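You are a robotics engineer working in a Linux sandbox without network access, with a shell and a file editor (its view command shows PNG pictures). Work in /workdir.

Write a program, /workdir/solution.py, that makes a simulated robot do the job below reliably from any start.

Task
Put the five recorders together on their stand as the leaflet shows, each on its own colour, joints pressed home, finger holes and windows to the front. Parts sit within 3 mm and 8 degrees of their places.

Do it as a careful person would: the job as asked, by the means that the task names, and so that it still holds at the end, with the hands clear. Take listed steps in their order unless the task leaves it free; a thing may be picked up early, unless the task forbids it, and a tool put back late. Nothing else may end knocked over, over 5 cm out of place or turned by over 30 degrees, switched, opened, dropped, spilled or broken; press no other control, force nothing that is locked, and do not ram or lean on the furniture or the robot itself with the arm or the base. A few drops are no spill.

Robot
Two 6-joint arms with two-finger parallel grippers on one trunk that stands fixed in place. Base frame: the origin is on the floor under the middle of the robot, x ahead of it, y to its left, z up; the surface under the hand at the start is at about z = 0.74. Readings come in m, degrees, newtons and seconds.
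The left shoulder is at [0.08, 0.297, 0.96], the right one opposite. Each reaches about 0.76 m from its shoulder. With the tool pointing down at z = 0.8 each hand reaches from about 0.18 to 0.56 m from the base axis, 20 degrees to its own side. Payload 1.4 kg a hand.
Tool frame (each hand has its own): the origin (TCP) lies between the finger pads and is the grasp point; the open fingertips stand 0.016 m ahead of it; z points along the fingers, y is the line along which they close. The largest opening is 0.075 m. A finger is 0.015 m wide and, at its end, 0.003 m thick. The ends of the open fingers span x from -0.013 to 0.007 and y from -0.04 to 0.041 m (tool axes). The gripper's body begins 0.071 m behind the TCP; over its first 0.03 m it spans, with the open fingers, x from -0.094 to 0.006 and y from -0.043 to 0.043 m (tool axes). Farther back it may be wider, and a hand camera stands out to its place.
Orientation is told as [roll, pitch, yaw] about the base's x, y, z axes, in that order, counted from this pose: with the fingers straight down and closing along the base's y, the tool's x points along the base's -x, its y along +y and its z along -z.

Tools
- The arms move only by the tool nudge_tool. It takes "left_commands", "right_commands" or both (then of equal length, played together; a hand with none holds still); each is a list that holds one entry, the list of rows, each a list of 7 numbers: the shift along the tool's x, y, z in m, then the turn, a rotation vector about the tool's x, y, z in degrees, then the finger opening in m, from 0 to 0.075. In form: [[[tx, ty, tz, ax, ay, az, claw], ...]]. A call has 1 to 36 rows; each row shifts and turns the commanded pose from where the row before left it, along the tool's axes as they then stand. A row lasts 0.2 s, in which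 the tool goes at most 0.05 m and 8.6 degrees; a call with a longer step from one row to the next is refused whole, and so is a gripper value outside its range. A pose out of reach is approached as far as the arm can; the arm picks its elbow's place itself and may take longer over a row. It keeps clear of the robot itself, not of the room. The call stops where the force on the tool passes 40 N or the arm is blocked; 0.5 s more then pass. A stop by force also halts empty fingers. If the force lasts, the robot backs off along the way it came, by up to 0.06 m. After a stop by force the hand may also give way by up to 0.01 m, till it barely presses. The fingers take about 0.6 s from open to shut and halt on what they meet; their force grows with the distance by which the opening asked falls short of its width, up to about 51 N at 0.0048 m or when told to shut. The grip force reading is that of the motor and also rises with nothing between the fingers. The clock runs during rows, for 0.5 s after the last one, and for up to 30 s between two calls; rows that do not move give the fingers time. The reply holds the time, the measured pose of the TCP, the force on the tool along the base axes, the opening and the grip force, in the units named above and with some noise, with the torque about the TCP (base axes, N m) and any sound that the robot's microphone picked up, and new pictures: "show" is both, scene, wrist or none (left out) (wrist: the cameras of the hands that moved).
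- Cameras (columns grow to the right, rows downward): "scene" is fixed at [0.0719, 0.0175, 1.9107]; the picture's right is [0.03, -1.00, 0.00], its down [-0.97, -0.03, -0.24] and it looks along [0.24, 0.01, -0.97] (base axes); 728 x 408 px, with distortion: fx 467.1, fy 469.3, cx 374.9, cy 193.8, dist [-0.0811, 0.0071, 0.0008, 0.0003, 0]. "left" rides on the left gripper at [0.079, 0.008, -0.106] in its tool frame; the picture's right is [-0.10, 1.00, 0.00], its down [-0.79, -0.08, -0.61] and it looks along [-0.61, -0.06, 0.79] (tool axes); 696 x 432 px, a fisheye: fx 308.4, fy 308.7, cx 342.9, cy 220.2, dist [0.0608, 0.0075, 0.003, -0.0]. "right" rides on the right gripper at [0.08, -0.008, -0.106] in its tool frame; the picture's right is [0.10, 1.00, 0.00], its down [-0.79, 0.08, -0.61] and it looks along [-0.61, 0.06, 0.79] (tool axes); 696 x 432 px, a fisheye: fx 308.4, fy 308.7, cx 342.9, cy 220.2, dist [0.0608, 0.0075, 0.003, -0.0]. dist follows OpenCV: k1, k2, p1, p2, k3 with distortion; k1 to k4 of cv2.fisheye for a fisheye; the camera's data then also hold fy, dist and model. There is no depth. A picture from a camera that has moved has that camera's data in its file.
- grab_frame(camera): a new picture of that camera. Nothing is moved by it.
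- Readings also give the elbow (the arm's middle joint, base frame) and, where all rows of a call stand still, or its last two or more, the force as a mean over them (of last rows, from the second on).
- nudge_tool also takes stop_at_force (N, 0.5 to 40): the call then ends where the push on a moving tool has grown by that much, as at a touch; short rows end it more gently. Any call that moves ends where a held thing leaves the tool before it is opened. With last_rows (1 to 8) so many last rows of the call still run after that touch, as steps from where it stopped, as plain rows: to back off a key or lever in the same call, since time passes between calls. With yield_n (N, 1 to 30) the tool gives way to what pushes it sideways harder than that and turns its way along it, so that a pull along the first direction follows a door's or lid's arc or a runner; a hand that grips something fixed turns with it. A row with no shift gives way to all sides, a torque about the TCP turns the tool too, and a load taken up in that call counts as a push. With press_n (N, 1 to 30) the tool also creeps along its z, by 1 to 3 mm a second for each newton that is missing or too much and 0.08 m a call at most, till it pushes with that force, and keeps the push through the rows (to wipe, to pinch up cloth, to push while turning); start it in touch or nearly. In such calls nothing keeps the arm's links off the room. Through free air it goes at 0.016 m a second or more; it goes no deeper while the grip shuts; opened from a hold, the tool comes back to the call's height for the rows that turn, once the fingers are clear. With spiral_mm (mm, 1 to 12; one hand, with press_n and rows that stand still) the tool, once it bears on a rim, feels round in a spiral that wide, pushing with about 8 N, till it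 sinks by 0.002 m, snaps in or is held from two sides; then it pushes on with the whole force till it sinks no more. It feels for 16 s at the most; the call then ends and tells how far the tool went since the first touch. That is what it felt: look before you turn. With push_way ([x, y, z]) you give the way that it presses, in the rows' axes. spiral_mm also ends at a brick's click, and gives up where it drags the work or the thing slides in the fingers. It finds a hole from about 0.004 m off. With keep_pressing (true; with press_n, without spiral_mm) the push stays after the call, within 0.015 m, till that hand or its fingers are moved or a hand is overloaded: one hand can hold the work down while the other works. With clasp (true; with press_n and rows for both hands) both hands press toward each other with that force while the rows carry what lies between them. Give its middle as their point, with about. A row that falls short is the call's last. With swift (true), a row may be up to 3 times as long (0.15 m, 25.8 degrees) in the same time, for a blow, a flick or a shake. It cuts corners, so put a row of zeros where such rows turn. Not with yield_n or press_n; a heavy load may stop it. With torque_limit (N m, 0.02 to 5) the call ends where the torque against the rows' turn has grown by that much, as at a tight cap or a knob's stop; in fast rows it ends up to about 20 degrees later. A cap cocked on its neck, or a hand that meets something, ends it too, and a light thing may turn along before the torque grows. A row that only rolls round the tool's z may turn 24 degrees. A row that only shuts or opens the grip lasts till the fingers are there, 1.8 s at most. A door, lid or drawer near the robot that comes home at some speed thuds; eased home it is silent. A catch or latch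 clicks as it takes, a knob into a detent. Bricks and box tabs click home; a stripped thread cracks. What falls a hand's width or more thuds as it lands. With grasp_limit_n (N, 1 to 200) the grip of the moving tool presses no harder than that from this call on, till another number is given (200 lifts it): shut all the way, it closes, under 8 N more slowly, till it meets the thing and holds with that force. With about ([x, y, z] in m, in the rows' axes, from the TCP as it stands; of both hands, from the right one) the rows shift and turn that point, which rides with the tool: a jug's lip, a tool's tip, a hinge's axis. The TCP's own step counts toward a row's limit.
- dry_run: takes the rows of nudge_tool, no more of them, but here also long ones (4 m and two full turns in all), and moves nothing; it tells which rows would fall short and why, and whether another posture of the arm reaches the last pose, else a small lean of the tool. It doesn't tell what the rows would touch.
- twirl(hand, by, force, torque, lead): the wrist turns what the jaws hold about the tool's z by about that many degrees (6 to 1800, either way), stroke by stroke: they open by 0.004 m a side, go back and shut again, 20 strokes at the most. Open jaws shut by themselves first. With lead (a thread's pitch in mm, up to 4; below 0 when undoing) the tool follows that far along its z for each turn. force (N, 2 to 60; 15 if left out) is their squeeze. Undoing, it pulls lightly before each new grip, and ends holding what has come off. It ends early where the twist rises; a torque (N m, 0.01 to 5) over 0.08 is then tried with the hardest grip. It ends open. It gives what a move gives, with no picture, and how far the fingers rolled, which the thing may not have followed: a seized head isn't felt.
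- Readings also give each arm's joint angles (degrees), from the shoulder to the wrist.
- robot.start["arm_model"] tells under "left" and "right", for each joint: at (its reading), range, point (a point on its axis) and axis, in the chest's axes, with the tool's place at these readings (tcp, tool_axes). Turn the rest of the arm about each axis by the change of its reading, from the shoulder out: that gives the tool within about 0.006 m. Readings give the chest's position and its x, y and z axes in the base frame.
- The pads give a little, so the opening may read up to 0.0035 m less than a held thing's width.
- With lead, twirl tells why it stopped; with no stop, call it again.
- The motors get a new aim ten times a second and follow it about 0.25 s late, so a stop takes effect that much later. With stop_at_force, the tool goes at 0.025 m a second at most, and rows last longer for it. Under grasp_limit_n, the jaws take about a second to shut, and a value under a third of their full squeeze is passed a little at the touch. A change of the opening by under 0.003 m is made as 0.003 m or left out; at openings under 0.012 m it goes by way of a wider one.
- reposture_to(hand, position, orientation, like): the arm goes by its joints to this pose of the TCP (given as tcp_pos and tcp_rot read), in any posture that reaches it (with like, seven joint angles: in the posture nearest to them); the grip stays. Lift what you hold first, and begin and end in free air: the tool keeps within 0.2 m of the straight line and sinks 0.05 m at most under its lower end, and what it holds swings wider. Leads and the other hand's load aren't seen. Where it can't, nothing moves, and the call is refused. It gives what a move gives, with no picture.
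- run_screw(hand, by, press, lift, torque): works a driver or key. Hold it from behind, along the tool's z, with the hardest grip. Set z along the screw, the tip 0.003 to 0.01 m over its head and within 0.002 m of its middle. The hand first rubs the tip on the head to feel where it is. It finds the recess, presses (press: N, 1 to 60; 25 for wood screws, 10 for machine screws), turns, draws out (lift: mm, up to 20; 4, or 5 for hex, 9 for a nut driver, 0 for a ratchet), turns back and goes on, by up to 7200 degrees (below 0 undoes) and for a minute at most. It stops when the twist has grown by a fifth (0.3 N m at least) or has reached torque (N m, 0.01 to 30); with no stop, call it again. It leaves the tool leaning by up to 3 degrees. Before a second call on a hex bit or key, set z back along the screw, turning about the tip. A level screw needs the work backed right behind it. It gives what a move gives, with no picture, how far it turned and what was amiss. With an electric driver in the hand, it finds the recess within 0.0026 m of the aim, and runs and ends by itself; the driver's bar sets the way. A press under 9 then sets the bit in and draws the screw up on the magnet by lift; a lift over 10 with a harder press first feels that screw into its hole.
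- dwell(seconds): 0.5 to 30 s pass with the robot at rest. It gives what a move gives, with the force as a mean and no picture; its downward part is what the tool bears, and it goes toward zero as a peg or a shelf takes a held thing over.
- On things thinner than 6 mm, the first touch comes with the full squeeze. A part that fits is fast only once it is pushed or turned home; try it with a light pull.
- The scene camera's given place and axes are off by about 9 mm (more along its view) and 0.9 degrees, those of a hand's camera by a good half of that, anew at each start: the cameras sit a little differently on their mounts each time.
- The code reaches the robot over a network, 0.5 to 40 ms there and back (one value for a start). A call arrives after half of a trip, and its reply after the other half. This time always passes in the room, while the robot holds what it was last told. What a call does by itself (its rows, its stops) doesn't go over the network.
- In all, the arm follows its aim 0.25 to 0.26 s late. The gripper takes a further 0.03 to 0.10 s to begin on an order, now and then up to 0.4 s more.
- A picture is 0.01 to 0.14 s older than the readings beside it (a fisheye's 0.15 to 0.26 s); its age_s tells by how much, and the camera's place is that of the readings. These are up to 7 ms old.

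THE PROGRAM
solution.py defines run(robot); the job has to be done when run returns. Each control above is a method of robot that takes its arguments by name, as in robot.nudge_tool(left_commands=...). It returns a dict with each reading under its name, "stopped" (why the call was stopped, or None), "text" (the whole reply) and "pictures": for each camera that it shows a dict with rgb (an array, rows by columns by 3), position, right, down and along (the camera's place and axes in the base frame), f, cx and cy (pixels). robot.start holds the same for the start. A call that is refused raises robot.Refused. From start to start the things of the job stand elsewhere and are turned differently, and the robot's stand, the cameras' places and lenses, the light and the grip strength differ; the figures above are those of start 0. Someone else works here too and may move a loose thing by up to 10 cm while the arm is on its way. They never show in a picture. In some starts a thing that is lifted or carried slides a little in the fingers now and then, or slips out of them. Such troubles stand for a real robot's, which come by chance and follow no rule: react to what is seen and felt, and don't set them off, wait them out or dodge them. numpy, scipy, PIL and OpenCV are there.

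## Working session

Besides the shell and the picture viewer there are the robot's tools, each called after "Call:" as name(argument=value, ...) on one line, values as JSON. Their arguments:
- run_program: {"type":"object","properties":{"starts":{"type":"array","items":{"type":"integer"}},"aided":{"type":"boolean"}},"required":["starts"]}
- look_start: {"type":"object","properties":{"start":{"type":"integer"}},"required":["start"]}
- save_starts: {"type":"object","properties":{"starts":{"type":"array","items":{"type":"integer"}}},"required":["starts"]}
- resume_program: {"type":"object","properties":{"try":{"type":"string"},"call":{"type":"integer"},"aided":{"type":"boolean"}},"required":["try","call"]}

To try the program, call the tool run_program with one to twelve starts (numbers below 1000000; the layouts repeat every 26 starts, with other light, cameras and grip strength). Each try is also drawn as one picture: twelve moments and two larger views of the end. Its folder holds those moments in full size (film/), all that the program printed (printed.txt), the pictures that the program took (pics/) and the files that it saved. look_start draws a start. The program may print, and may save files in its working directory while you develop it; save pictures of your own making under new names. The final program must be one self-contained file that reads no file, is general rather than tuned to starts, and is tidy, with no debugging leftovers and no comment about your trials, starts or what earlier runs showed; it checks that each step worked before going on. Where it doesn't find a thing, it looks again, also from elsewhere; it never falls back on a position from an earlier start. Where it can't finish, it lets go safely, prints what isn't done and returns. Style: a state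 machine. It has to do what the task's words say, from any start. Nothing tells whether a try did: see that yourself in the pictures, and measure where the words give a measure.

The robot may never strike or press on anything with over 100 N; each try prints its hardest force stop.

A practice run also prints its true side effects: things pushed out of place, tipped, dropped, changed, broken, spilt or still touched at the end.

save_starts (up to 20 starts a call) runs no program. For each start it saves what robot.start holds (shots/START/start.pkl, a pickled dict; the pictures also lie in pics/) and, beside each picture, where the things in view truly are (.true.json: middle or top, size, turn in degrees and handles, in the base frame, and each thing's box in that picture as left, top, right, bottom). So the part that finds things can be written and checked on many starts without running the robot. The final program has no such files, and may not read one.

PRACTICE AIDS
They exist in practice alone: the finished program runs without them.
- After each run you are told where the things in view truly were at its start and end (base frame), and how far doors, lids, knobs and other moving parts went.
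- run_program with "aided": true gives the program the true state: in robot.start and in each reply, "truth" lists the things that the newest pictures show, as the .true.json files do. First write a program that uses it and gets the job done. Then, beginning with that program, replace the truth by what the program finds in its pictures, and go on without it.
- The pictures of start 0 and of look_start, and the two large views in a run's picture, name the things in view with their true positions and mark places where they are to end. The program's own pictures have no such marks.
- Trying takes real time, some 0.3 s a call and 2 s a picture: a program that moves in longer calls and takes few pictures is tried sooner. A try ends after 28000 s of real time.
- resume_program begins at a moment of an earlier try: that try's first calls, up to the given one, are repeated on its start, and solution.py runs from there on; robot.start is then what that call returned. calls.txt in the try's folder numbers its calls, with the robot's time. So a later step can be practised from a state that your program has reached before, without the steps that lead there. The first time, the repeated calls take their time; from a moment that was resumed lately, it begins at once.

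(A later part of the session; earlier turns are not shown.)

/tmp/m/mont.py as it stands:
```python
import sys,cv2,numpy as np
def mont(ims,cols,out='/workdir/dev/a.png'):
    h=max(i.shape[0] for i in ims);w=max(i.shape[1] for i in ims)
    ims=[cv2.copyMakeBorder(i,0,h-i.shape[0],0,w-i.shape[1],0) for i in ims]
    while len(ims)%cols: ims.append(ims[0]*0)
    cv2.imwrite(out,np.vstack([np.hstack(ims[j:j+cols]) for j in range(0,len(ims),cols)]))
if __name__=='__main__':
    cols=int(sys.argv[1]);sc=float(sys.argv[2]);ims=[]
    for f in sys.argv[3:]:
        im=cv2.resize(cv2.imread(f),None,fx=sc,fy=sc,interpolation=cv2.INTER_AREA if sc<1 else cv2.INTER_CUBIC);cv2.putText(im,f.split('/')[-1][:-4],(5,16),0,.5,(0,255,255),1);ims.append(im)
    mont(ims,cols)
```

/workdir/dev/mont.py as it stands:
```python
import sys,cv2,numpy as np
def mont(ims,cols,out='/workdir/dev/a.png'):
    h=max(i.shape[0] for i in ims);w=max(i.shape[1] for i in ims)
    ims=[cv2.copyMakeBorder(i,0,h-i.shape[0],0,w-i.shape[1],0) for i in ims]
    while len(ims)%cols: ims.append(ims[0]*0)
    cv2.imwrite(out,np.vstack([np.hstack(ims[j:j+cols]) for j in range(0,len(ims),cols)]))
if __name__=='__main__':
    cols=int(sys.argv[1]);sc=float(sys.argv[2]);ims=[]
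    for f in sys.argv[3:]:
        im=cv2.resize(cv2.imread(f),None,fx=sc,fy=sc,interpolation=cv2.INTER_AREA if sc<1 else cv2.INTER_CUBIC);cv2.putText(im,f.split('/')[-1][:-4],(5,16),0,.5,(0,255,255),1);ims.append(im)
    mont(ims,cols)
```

Call:
run_program(starts=[174,175,176,177,178,179,180,181,196,198])

```text
start 174: the program ran to its end; ended at 1379 s after 578 calls; force stops 0; side effects: none; picture: runs/045_start174/film.png
truly, at the start (base frame, m): red recorder foot middle [0.505, 0.188, 0.765], turned 180.0 degrees; cream recorder foot middle [0.236, -0.351, 0.773], turned -151.0 degrees; brown recorder foot middle [0.295, -0.432, 0.773], turned -162.0 degrees; blue recorder foot middle [0.553, 0.264, 0.773], turned -121.0 degrees; green recorder foot middle [0.245, -0.197, 0.765], turned -15.0 degrees; red recorder body middle [0.459, -0.386, 0.817], turned -89.0 degrees; red recorder head middle [0.294, 0.039, 0.753], turned -62.0 degrees; cream recorder body middle [0.534, -0.368, 0.835], turned -126.0 degrees; cream recorder head middle [0.395, 0.335, 0.755], turned -88.0 degrees; brown recorder body middle [0.509, -0.495, 0.835], turned -81.0 degrees; brown recorder head middle [0.287, 0.221, 0.755], turned 132.0 degrees; blue recorder body middle [0.522, -0.432, 0.835], turned -111.0 degrees; blue recorder head middle [0.656, 0.389, 0.755], turned -21.0 degrees; green recorder body middle [0.447, -0.451, 0.817], turned -73.0 degrees; green recorder head middle [0.218, 0.098, 0.753], turned -32.0 degrees; drying board middle [0.487, -0.425, 0.762], turned -101.0 degrees
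truly, at the end (base frame, m): red recorder foot middle [0.45, 0.098, 0.789], turned -90.0 degrees; cream recorder foot middle [0.449, 0.024, 0.797], turned -89.0 degrees; brown recorder foot middle [0.45, -0.05, 0.797], turned -91.0 degrees; blue recorder foot middle [0.45, -0.124, 0.797], turned -91.0 degrees; green recorder foot middle [0.45, -0.198, 0.789], turned -89.0 degrees; red recorder body middle [0.45, 0.098, 0.866], turned -90.0 degrees; red recorder head middle [0.45, 0.098, 0.961], turned -91.0 degrees; cream recorder body middle [0.449, 0.024, 0.896], turned -90.0 degrees; cream recorder head middle [0.45, 0.024, 1.019], turned -92.0 degrees; brown recorder body middle [0.45, -0.05, 0.896], turned -90.0 degrees; brown recorder head middle [0.45, -0.05, 1.019], turned -92.0 degrees; blue recorder body middle [0.45, -0.124, 0.896], turned -90.0 degrees; blue recorder head middle [0.45, -0.124, 1.019], turned -90.0 degrees; green recorder body middle [0.45, -0.198, 0.866], turned -89.0 degrees; green recorder head middle [0.45, -0.198, 0.96], turned -89.0 degrees; drying board middle [0.488, -0.425, 0.762], turned -101.0 degrees

start 175: the program ran to its end; ended at 1655 s after 693 calls; force stops 0; side effects: none; picture: runs/045_start175/film.png
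truly, at the start (base frame, m): red recorder foot middle [0.262, -0.126, 0.765], turned -162.0 degrees; cream recorder foot middle [0.519, -0.331, 0.773], turned 9.0 degrees; brown recorder foot middle [0.267, -0.516, 0.773], turned 77.0 degrees; blue recorder foot middle [0.277, 0.261, 0.773], turned 82.0 degrees; green recorder foot middle [0.324, -0.192, 0.765], turned 25.0 degrees; red recorder body middle [0.374, -0.318, 0.817], turned -87.0 degrees; red recorder head middle [0.366, 0.318, 0.753], turned -38.0 degrees; cream recorder body middle [0.448, -0.297, 0.835], turned -124.0 degrees; cream recorder head middle [0.342, 0.195, 0.755], turned 15.0 degrees; brown recorder body middle [0.428, -0.425, 0.835], turned -79.0 degrees; brown recorder head middle [0.28, 0.089, 0.755], turned 20.0 degrees; blue recorder body middle [0.438, -0.361, 0.835], turned -109.0 degrees; blue recorder head middle [0.425, 0.46, 0.755], turned -61.0 degrees; green recorder body middle [0.363, -0.383, 0.817], turned -71.0 degrees; green recorder head middle [0.546, 0.29, 0.753], turned 174.0 degrees; drying board middle [0.403, -0.356, 0.762], turned -99.0 degrees
truly, at the end (base frame, m): red recorder foot middle [0.449, 0.098, 0.789], turned -89.0 degrees; cream recorder foot middle [0.449, 0.024, 0.797], turned -89.0 degrees; brown recorder foot middle [0.45, -0.051, 0.797], turned -89.0 degrees; blue recorder foot middle [0.45, -0.124, 0.797], turned -90.0 degrees; green recorder foot middle [0.449, -0.198, 0.789], turned -89.0 degrees; red recorder body middle [0.449, 0.098, 0.866], turned -89.0 degrees; red recorder head middle [0.45, 0.098, 0.961], turned -91.0 degrees; cream recorder body middle [0.449, 0.024, 0.896], turned -91.0 degrees; cream recorder head middle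 [0.449, 0.024, 1.019], turned -87.0 degrees; brown recorder body middle [0.45, -0.051, 0.896], turned -90.0 degrees; brown recorder head middle [0.45, -0.051, 1.019], turned -91.0 degrees; blue recorder body middle [0.45, -0.124, 0.896], turned -89.0 degrees; blue recorder head middle [0.45, -0.125, 1.019], turned -90.0 degrees; green recorder body middle [0.449, -0.198, 0.866], turned -91.0 degrees; green recorder head middle [0.449, -0.198, 0.961], turned -89.0 degrees; drying board middle [0.403, -0.355, 0.762], turned -99.0 degrees

start 176: the program ran to its end; ended at 1574 s after 660 calls; force stops 0; side effects: none; picture: runs/045_start176/film.png
truly, at the start (base frame, m): red recorder foot middle [0.776, 0.336, 0.765], turned -160.0 degrees; cream recorder foot middle [0.373, 0.011, 0.773], turned 13.0 degrees; brown recorder foot middle [0.666, -0.379, 0.773], turned 2.0 degrees; blue recorder foot middle [0.566, 0.324, 0.773], turned 36.0 degrees; green recorder foot middle [0.447, -0.08, 0.765], turned -53.0 degrees; red recorder body middle [0.442, -0.259, 0.817], turned -71.0 degrees; red recorder head middle [0.36, 0.244, 0.753], turned 64.0 degrees; cream recorder body middle [0.508, -0.219, 0.835], turned -108.0 degrees; cream recorder head middle [0.424, 0.229, 0.755], turned 60.0 degrees; brown recorder body middle [0.524, -0.348, 0.835], turned -63.0 degrees; brown recorder head middle [0.444, 0.134, 0.755], turned -124.0 degrees; blue recorder body middle [0.516, -0.283, 0.835], turned -93.0 degrees; blue recorder head middle [0.704, 0.235, 0.755], turned -1.0 degrees; green recorder body middle [0.451, -0.325, 0.817], turned -55.0 degrees; green recorder head middle [0.49, 0.497, 0.753], turned -63.0 degrees; drying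 board middle [0.481, -0.288, 0.762], turned -83.0 degrees
truly, at the end (base frame, m): red recorder foot middle [0.55, 0.198, 0.789], turned -87.0 degrees; cream recorder foot middle [0.55, 0.124, 0.797], turned -88.0 degrees; brown recorder foot middle [0.55, 0.05, 0.797], turned -89.0 degrees; blue recorder foot middle [0.55, -0.024, 0.797], turned -89.0 degrees; green recorder foot middle [0.55, -0.098, 0.789], turned -91.0 degrees; red recorder body middle [0.55, 0.198, 0.866], turned -87.0 degrees; red recorder head middle [0.55, 0.198, 0.961], turned -89.0 degrees; cream recorder body middle [0.55, 0.124, 0.896], turned -90.0 degrees; cream recorder head middle [0.55, 0.124, 1.019], turned -92.0 degrees; brown recorder body middle [0.55, 0.05, 0.896], turned -90.0 degrees; brown recorder head middle [0.55, 0.05, 1.019], turned -92.0 degrees; blue recorder body middle [0.55, -0.024, 0.896], turned -91.0 degrees; blue recorder head middle [0.55, -0.024, 1.019], turned -94.0 degrees; green recorder body middle [0.55, -0.098, 0.866], turned -90.0 degrees; green recorder head middle [0.55, -0.099, 0.961], turned -87.0 degrees

start 177: the program ran to its end; ended at 1538 s after 670 calls; force stops 0; side effects: none; picture: runs/045_start177/film.png
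truly, at the start (base frame, m): red recorder foot middle [0.314, 0.543, 0.765], turned -163.0 degrees; cream recorder foot middle [0.194, 0.01, 0.773], turned -143.0 degrees; brown recorder foot middle [0.206, -0.361, 0.773], turned 174.0 degrees; blue recorder foot middle [0.348, 0.447, 0.773], turned -105.0 degrees; green recorder foot middle [0.287, -0.384, 0.765], turned -150.0 degrees; red recorder body middle [0.488, -0.263, 0.817], turned -64.0 degrees; red recorder head middle [0.279, 0.041, 0.753], turned 93.0 degrees; cream recorder body middle [0.548, -0.215, 0.835], turned -101.0 degrees; cream recorder head middle [0.229, 0.269, 0.755], turned -44.0 degrees; brown recorder body middle [0.58, -0.341, 0.835], turned -56.0 degrees; brown recorder head middle [0.537, 0.036, 0.755], turned 88.0 degrees; blue recorder body middle [0.564, -0.278, 0.835], turned -86.0 degrees; blue recorder head middle [0.5, 0.53, 0.755], turned 152.0 degrees; green recorder body middle [0.504, -0.327, 0.817], turned -48.0 degrees; green recorder head middle [0.365, 0.325, 0.753], turned 17.0 degrees; drying board middle [0.53, -0.286, 0.762], turned -76.0 degrees
truly, at the end (base frame, m): red recorder foot middle [0.4, 0.197, 0.789], turned -88.0 degrees; cream recorder foot middle [0.4, 0.124, 0.797], turned -88.0 degrees; brown recorder foot middle [0.399, 0.05, 0.797], turned -88.0 degrees; blue recorder foot middle [0.4, -0.025, 0.797], turned -92.0 degrees; green recorder foot middle [0.4, -0.099, 0.789], turned -88.0 degrees; red recorder body middle [0.4, 0.197, 0.866], turned -88.0 degrees; red recorder head middle [0.4, 0.197, 0.961], turned -89.0 degrees; cream recorder body middle [0.4, 0.124, 0.896], turned -89.0 degrees; cream recorder head middle [0.4, 0.124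, 1.019], turned -89.0 degrees; brown recorder body middle [0.399, 0.05, 0.896], turned -89.0 degrees; brown recorder head middle [0.399, 0.05, 1.019], turned -90.0 degrees; blue recorder body middle [0.4, -0.025, 0.896], turned -91.0 degrees; blue recorder head middle [0.4, -0.025, 1.019], turned -91.0 degrees; green recorder body middle [0.4, -0.099, 0.866], turned -88.0 degrees; green recorder head middle [0.4, -0.099, 0.96], turned -89.0 degrees

start 178: the program ran to its end; ended at 1776 s after 774 calls; force stops 0; side effects: none; picture: runs/045_start178/film.png
truly, at the start (base frame, m): red recorder foot middle [0.472, 0.535, 0.765], turned -66.0 degrees; cream recorder foot middle [0.277, -0.003, 0.773], turned 47.0 degrees; brown recorder foot middle [0.565, -0.041, 0.773], turned 79.0 degrees; blue recorder foot middle [0.341, 0.446, 0.773], turned 167.0 degrees; green recorder foot middle [0.56, -0.469, 0.765], turned -6.0 degrees; red recorder body middle [0.495, -0.233, 0.817], turned -87.0 degrees; red recorder head middle [0.496, 0.302, 0.753], turned 56.0 degrees; cream recorder body middle [0.569, -0.213, 0.835], turned -124.0 degrees; cream recorder head middle [0.587, 0.271, 0.755], turned 106.0 degrees; brown recorder body middle [0.548, -0.341, 0.835], turned -79.0 degrees; brown recorder head middle [0.341, 0.14, 0.755], turned 116.0 degrees; blue recorder body middle [0.559, -0.277, 0.835], turned -109.0 degrees; blue recorder head middle [0.535, 0.407, 0.755], turned 145.0 degrees; green recorder body middle [0.485, -0.298, 0.817], turned -71.0 degrees; green recorder head middle [0.55, 0.054, 0.753], turned -105.0 degrees; recorder stand middle [0.45, 0.05, 0.773], turned -90.0 degrees
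truly, at the end (base frame, m): red recorder foot middle [0.449, 0.198, 0.789], turned -88.0 degrees; cream recorder foot middle [0.45, 0.124, 0.797], turned -87.0 degrees; brown recorder foot middle [0.45, 0.05, 0.797], turned -89.0 degrees; blue recorder foot middle [0.449, -0.024, 0.797], turned -91.0 degrees; green recorder foot middle [0.45, -0.098, 0.789], turned -90.0 degrees; red recorder body middle [0.449, 0.198, 0.866], turned -88.0 degrees; red recorder head middle [0.449, 0.198, 0.96], turned -89.0 degrees; cream recorder body middle [0.45, 0.124, 0.896], turned -88.0 degrees; cream recorder head middle [0.45, 0.124, 1.019], turned -89.0 degrees; brown recorder body middle [0.45, 0.05, 0.896], turned -91.0 degrees; brown recorder head middle [0.45, 0.05, 1.019], turned -92.0 degrees; blue recorder body middle [0.449, -0.024, 0.896], turned -92.0 degrees; blue recorder head middle [0.449, -0.024, 1.019], turned -92.0 degrees; green recorder body middle [0.45, -0.098, 0.866], turned -90.0 degrees; green recorder head middle [0.45, -0.098, 0.96], turned -89.0 degrees
grasp (green head): the hand doesn't get there

start 179: the program ran to its end; ended at 1628 s after 703 calls; force stops 0; side effects: none; picture: runs/045_start179/film.png
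truly, at the start (base frame, m): red recorder foot middle [0.317, 0.136, 0.765], turned 66.0 degrees; cream recorder foot middle [0.532, -0.013, 0.773], turned -160.0 degrees; brown recorder foot middle [0.275, -0.072, 0.773], turned 26.0 degrees; blue recorder foot middle [0.242, 0.227, 0.773], turned -28.0 degrees; green recorder foot middle [0.271, -0.302, 0.765], turned -24.0 degrees; red recorder body middle [0.384, -0.231, 0.817], turned -78.0 degrees; red recorder head middle [0.385, 0.457, 0.753], turned -1.0 degrees; cream recorder body middle [0.455, -0.2, 0.835], turned -115.0 degrees; cream recorder head middle [0.611, 0.307, 0.755], turned -92.0 degrees; brown recorder body middle [0.454, -0.33, 0.835], turned -70.0 degrees; brown recorder head middle [0.224, 0.513, 0.755], turned 179.0 degrees; blue recorder body middle [0.454, -0.265, 0.835], turned -100.0 degrees; blue recorder head middle [0.527, 0.163, 0.755], turned -55.0 degrees; green recorder body middle [0.384, -0.297, 0.817], turned -62.0 degrees; green recorder head middle [0.496, 0.564, 0.753], turned 86.0 degrees; drying board middle [0.419, -0.264, 0.762], turned -90.0 degrees
truly, at the end (base frame, m): red recorder foot middle [0.399, 0.248, 0.789], turned -90.0 degrees; cream recorder foot middle [0.399, 0.174, 0.797], turned -86.0 degrees; brown recorder foot middle [0.401, 0.1, 0.797], turned -90.0 degrees; blue recorder foot middle [0.401, 0.026, 0.797], turned -92.0 degrees; green recorder foot middle [0.4, -0.048, 0.789], turned -91.0 degrees; red recorder body middle [0.399, 0.248, 0.866], turned -90.0 degrees; red recorder head middle [0.399, 0.248, 0.96], turned -90.0 degrees; cream recorder body middle [0.399, 0.174, 0.896], turned -85.0 degrees; cream recorder head middle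 [0.4, 0.174, 1.019], turned -84.0 degrees; brown recorder body middle [0.401, 0.1, 0.896], turned -90.0 degrees; brown recorder head middle [0.4, 0.1, 1.019], turned -91.0 degrees; blue recorder body middle [0.401, 0.026, 0.896], turned -91.0 degrees; blue recorder head middle [0.4, 0.026, 1.019], turned -91.0 degrees; green recorder body middle [0.4, -0.048, 0.866], turned -90.0 degrees; green recorder head middle [0.401, -0.049, 0.961], turned -91.0 degrees; black piano key middle [0.293, -0.878, 0.755], turned -90.0 degrees

start 180: the program ran to its end; ended at 1777 s after 771 calls; force stops 0; side effects: none; picture: runs/045_start180/film.png
truly, at the start (base frame, m): red recorder foot middle [0.316, 0.19, 0.765], turned 114.0 degrees; cream recorder foot middle [0.423, -0.57, 0.773], turned -13.0 degrees; brown recorder foot middle [0.428, -0.412, 0.773], turned -154.0 degrees; blue recorder foot middle [0.587, 0.284, 0.773], turned -29.0 degrees; green recorder foot middle [0.409, -0.062, 0.765], turned -173.0 degrees; red recorder body middle [0.5, -0.324, 0.817], turned -76.0 degrees; red recorder head middle [0.385, 0.117, 0.753], turned 161.0 degrees; cream recorder body middle [0.569, -0.29, 0.835], turned -113.0 degrees; cream recorder head middle [0.468, 0.262, 0.755], turned -102.0 degrees; brown recorder body middle [0.573, -0.42, 0.835], turned -68.0 degrees; brown recorder head middle [0.584, 0.207, 0.755], turned -93.0 degrees; blue recorder body middle [0.571, -0.355, 0.835], turned -98.0 degrees; blue recorder head middle [0.428, 0.471, 0.755], turned 32.0 degrees; green recorder body middle [0.502, -0.39, 0.817], turned -60.0 degrees; green recorder head middle [0.322, -0.025, 0.753], turned -112.0 degrees; drying board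 middle [0.536, -0.356, 0.762], turned -88.0 degrees
truly, at the end (base frame, m): red recorder foot middle [0.5, 0.098, 0.789], turned -89.0 degrees; cream recorder foot middle [0.5, 0.024, 0.797], turned -88.0 degrees; brown recorder foot middle [0.501, -0.05, 0.797], turned -91.0 degrees; blue recorder foot middle [0.5, -0.124, 0.797], turned -91.0 degrees; green recorder foot middle [0.5, -0.198, 0.789], turned -89.0 degrees; red recorder body middle [0.5, 0.098, 0.866], turned -91.0 degrees; red recorder head middle [0.5, 0.098, 0.96], turned -90.0 degrees; cream recorder body middle [0.5, 0.024, 0.896], turned -89.0 degrees; cream recorder head middle [0.5, 0.024, 1.019], turned -90.0 degrees; brown recorder body middle [0.501, -0.05, 0.896], turned -90.0 degrees; brown recorder head middle [0.501, -0.05, 1.019], turned -92.0 degrees; blue recorder body middle [0.5, -0.124, 0.896], turned -89.0 degrees; blue recorder head middle [0.499, -0.124, 1.019], turned -87.0 degrees; green recorder body middle [0.5, -0.198, 0.866], turned -89.0 degrees; green recorder head middle [0.5, -0.198, 0.96], turned -88.0 degrees
transport (brown head): there is no free way there
transport (brown head): there is no free way there

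start 181: the program ran to its end; ended at 1624 s after 693 calls; force stops 0; side effects: none; picture: runs/045_start181/film.png
truly, at the start (base frame, m): red recorder foot middle [0.343, 0.014, 0.765], turned -166.0 degrees; cream recorder foot middle [0.572, -0.226, 0.773], turned -35.0 degrees; brown recorder foot middle [0.59, -0.443, 0.773], turned 122.0 degrees; blue recorder foot middle [0.472, 0.36, 0.773], turned 178.0 degrees; green recorder foot middle [0.292, -0.029, 0.765], turned -96.0 degrees; red recorder body middle [0.407, -0.331, 0.817], turned -74.0 degrees; red recorder head middle [0.26, 0.332, 0.753], turned -158.0 degrees; cream recorder body middle [0.475, -0.294, 0.835], turned -111.0 degrees; cream recorder head middle [0.3, 0.433, 0.755], turned 166.0 degrees; brown recorder body middle [0.484, -0.424, 0.835], turned -66.0 degrees; brown recorder head middle [0.311, 0.1, 0.755], turned 146.0 degrees; blue recorder body middle [0.479, -0.359, 0.835], turned -96.0 degrees; blue recorder head middle [0.541, 0.255, 0.755], turned 162.0 degrees; green recorder body middle [0.412, -0.397, 0.817], turned -58.0 degrees; green recorder head middle [0.358, 0.245, 0.753], turned 142.0 degrees; drying board middle [0.444, -0.361, 0.762], turned -86.0 degrees
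truly, at the end (base frame, m): red recorder foot middle [0.45, 0.148, 0.789], turned -88.0 degrees; cream recorder foot middle [0.449, 0.073, 0.797], turned -92.0 degrees; brown recorder foot middle [0.45, -0.001, 0.797], turned -91.0 degrees; blue recorder foot middle [0.449, -0.074, 0.797], turned -92.0 degrees; green recorder foot middle [0.45, -0.148, 0.789], turned -89.0 degrees; red recorder body middle [0.45, 0.148, 0.866], turned -89.0 degrees; red recorder head middle [0.45, 0.148, 0.961], turned -89.0 degrees; cream recorder body middle [0.449, 0.073, 0.896], turned -92.0 degrees; cream recorder head middle [0.45, 0.073, 1.019], turned -91.0 degrees; brown recorder body middle [0.45, -0.001, 0.896], turned -92.0 degrees; brown recorder head middle [0.45, -0.001, 1.019], turned -91.0 degrees; blue recorder body middle [0.449, -0.074, 0.896], turned -93.0 degrees; blue recorder head middle [0.449, -0.074, 1.019], turned -92.0 degrees; green recorder body middle [0.45, -0.148, 0.866], turned -90.0 degrees; green recorder head middle [0.45, -0.148, 0.96], turned -90.0 degrees; drying board middle [0.444, -0.361, 0.762], turned -86.0 degrees

start 196: the program ran to its end; ended at 1696 s after 733 calls; force stops 0; side effects: none; picture: runs/045_start196/film.png
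truly, at the start (base frame, m): red recorder foot middle [0.394, 0.484, 0.765], turned 133.0 degrees; cream recorder foot middle [0.241, 0.059, 0.773], turned -118.0 degrees; brown recorder foot middle [0.448, -0.433, 0.773], turned -111.0 degrees; blue recorder foot middle [0.267, 0.25, 0.773], turned 4.0 degrees; green recorder foot middle [0.301, 0.055, 0.765], turned -98.0 degrees; red recorder body middle [0.358, -0.233, 0.817], turned -74.0 degrees; red recorder head middle [0.425, 0.577, 0.753], turned 97.0 degrees; cream recorder body middle [0.426, -0.197, 0.835], turned -111.0 degrees; cream recorder head middle [0.289, 0.429, 0.755], turned 135.0 degrees; brown recorder body middle [0.434, -0.327, 0.835], turned -66.0 degrees; brown recorder head middle [0.492, 0.01, 0.755], turned -82.0 degrees; blue recorder body middle [0.43, -0.262, 0.835], turned -96.0 degrees; blue recorder head middle [0.518, 0.426, 0.755], turned -127.0 degrees; green recorder body middle [0.362, -0.299, 0.817], turned -58.0 degrees; green recorder head middle [0.28, 0.135, 0.753], turned -156.0 degrees; drying board middle [0.395, -0.264, 0.762], turned -86.0 degrees
truly, at the end (base frame, m): red recorder foot middle [0.4, 0.198, 0.789], turned -89.0 degrees; cream recorder foot middle [0.4, 0.124, 0.797], turned -90.0 degrees; brown recorder foot middle [0.4, 0.05, 0.797], turned -89.0 degrees; blue recorder foot middle [0.401, -0.024, 0.797], turned -91.0 degrees; green recorder foot middle [0.4, -0.099, 0.789], turned -90.0 degrees; red recorder body middle [0.4, 0.198, 0.866], turned -91.0 degrees; red recorder head middle [0.4, 0.198, 0.961], turned -90.0 degrees; cream recorder body middle [0.4, 0.124, 0.896], turned -90.0 degrees; cream recorder head middle [0.4,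 0.124, 1.019], turned -91.0 degrees; brown recorder body middle [0.4, 0.05, 0.896], turned -90.0 degrees; brown recorder head middle [0.4, 0.05, 1.019], turned -91.0 degrees; blue recorder body middle [0.401, -0.024, 0.896], turned -89.0 degrees; blue recorder head middle [0.401, -0.024, 1.019], turned -91.0 degrees; green recorder body middle [0.4, -0.099, 0.866], turned -90.0 degrees; green recorder head middle [0.4, -0.099, 0.96], turned -90.0 degrees

start 198: the program ran to its end; ended at 1643 s after 691 calls; force stops 0; side effects: none; picture: runs/045_start198/film.png
truly, at the start (base frame, m): red recorder foot middle [0.35, -0.037, 0.765], turned -172.0 degrees; cream recorder foot middle [0.363, -0.652, 0.773], turned -174.0 degrees; brown recorder foot middle [0.581, -0.244, 0.773], turned -14.0 degrees; blue recorder foot middle [0.402, 0.358, 0.773], turned -79.0 degrees; green recorder foot middle [0.499, -0.607, 0.765], turned 40.0 degrees; red recorder body middle [0.377, -0.4, 0.817], turned -87.0 degrees; red recorder head middle [0.473, 0.171, 0.753], turned -143.0 degrees; cream recorder body middle [0.451, -0.379, 0.835], turned -124.0 degrees; cream recorder head middle [0.354, 0.096, 0.755], turned 105.0 degrees; brown recorder body middle [0.43, -0.507, 0.835], turned -79.0 degrees; brown recorder head middle [0.237, -0.071, 0.755], turned -47.0 degrees; blue recorder body middle [0.441, -0.443, 0.835], turned -109.0 degrees; blue recorder head middle [0.581, 0.009, 0.755], turned 56.0 degrees; green recorder body middle [0.366, -0.465, 0.817], turned -71.0 degrees; green recorder head middle [0.284, 0.253, 0.753], turned -66.0 degrees; drying board middle [0.406, -0.438, 0.762], turned -99.0 degrees
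truly, at the end (base frame, m): red recorder foot middle [0.45, 0.048, 0.789], turned -87.0 degrees; cream recorder foot middle [0.45, -0.027, 0.797], turned -88.0 degrees; brown recorder foot middle [0.45, -0.101, 0.797], turned -91.0 degrees; blue recorder foot middle [0.45, -0.174, 0.797], turned -87.0 degrees; green recorder foot middle [0.45, -0.248, 0.789], turned -87.0 degrees; red recorder body middle [0.45, 0.048, 0.866], turned -88.0 degrees; red recorder head middle [0.45, 0.048, 0.96], turned -87.0 degrees; cream recorder body middle [0.45, -0.027, 0.896], turned -88.0 degrees; cream recorder head middle [0.45, -0.026, 1.019], turned -91.0 degrees; brown recorder body middle [0.45, -0.101, 0.896], turned -89.0 degrees; brown recorder head middle [0.45, -0.1, 1.019], turned -89.0 degrees; blue recorder body middle [0.45, -0.174, 0.896], turned -87.0 degrees; blue recorder head middle [0.45, -0.174, 1.019], turned -86.0 degrees; green recorder body middle [0.45, -0.248, 0.866], turned -87.0 degrees; green recorder head middle [0.45, -0.248, 0.961], turned -88.0 degrees; drying board middle [0.406, -0.438, 0.762], turned -99.0 degrees
approach (green head): there is no free way there
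```

```bash
cd /workdir; md5sum solution.py runs/045_start179/solution.py; cat src/[0-9]*.py | md5sum; cp solution.py dev/solution_045.py; grep -n "open(\|pickle\|truth\|imwrite\|TODO" solution.py; grep -n "print(" solution.py; grep -l "left the tool\|Not done" runs/045_*/printed.txt; echo slips before: $(grep -l "left the tool" runs/04[23]_*/printed.txt | wc -l); cd dev; python mont.py 3 0.6 $(ls ../runs/045_start179/pics/*.png | tail -6)
```

```text
f4a24388acfdbf8048844ac8b86c8da4  solution.py
f4a24388acfdbf8048844ac8b86c8da4  runs/045_start179/solution.py
f4a24388acfdbf8048844ac8b86c8da4  -
1922:            print(f"{state.__name__} ({self.part or 'table'}): {hitch}")
2300:                print(f"Not done: the {part} {self.scene.fault(part)}")
slips before: 4
```

View /workdir/runs/045_start179/film.png

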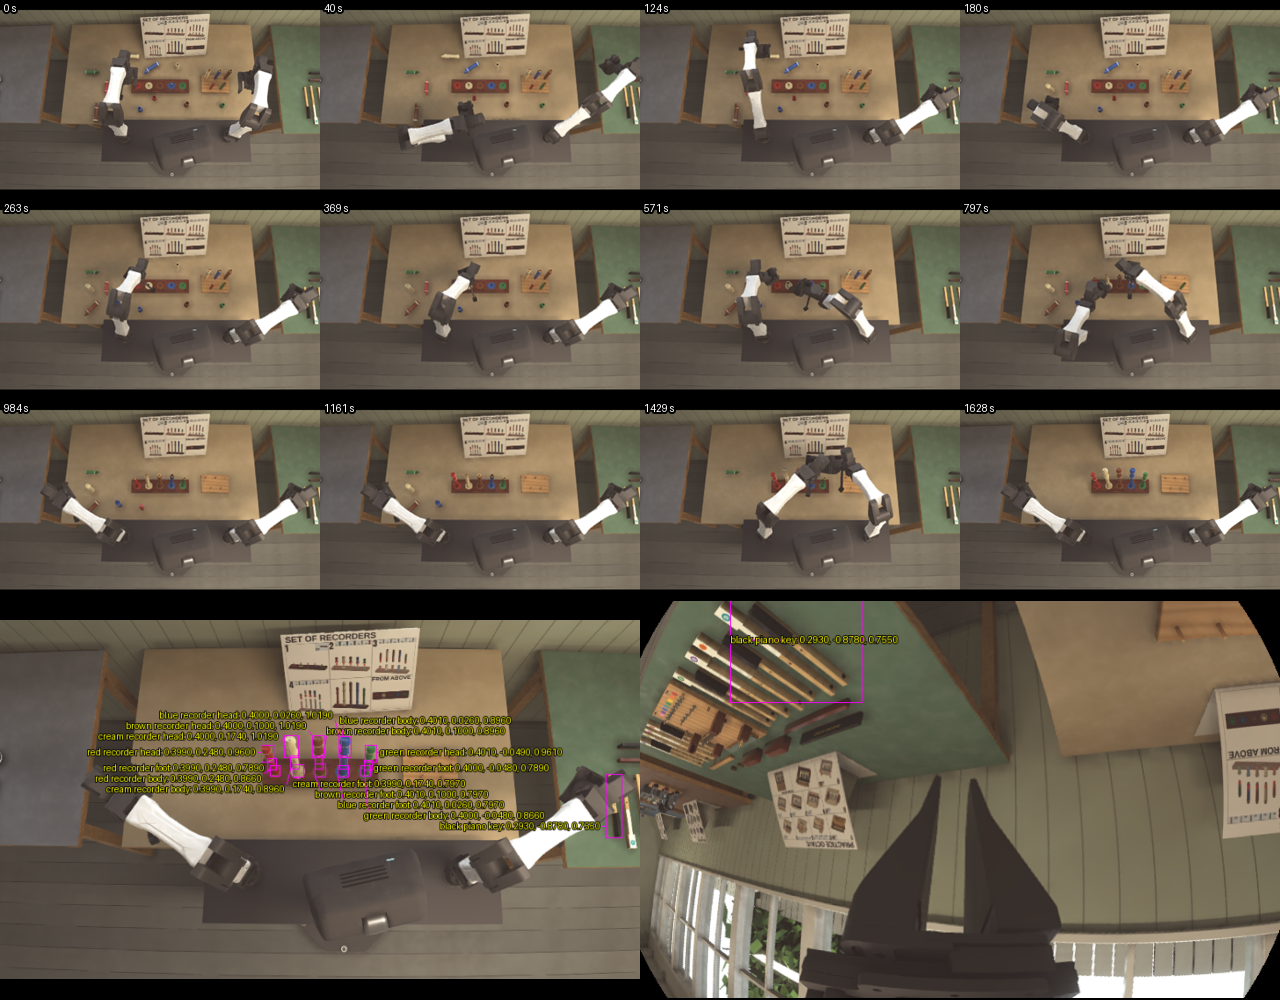

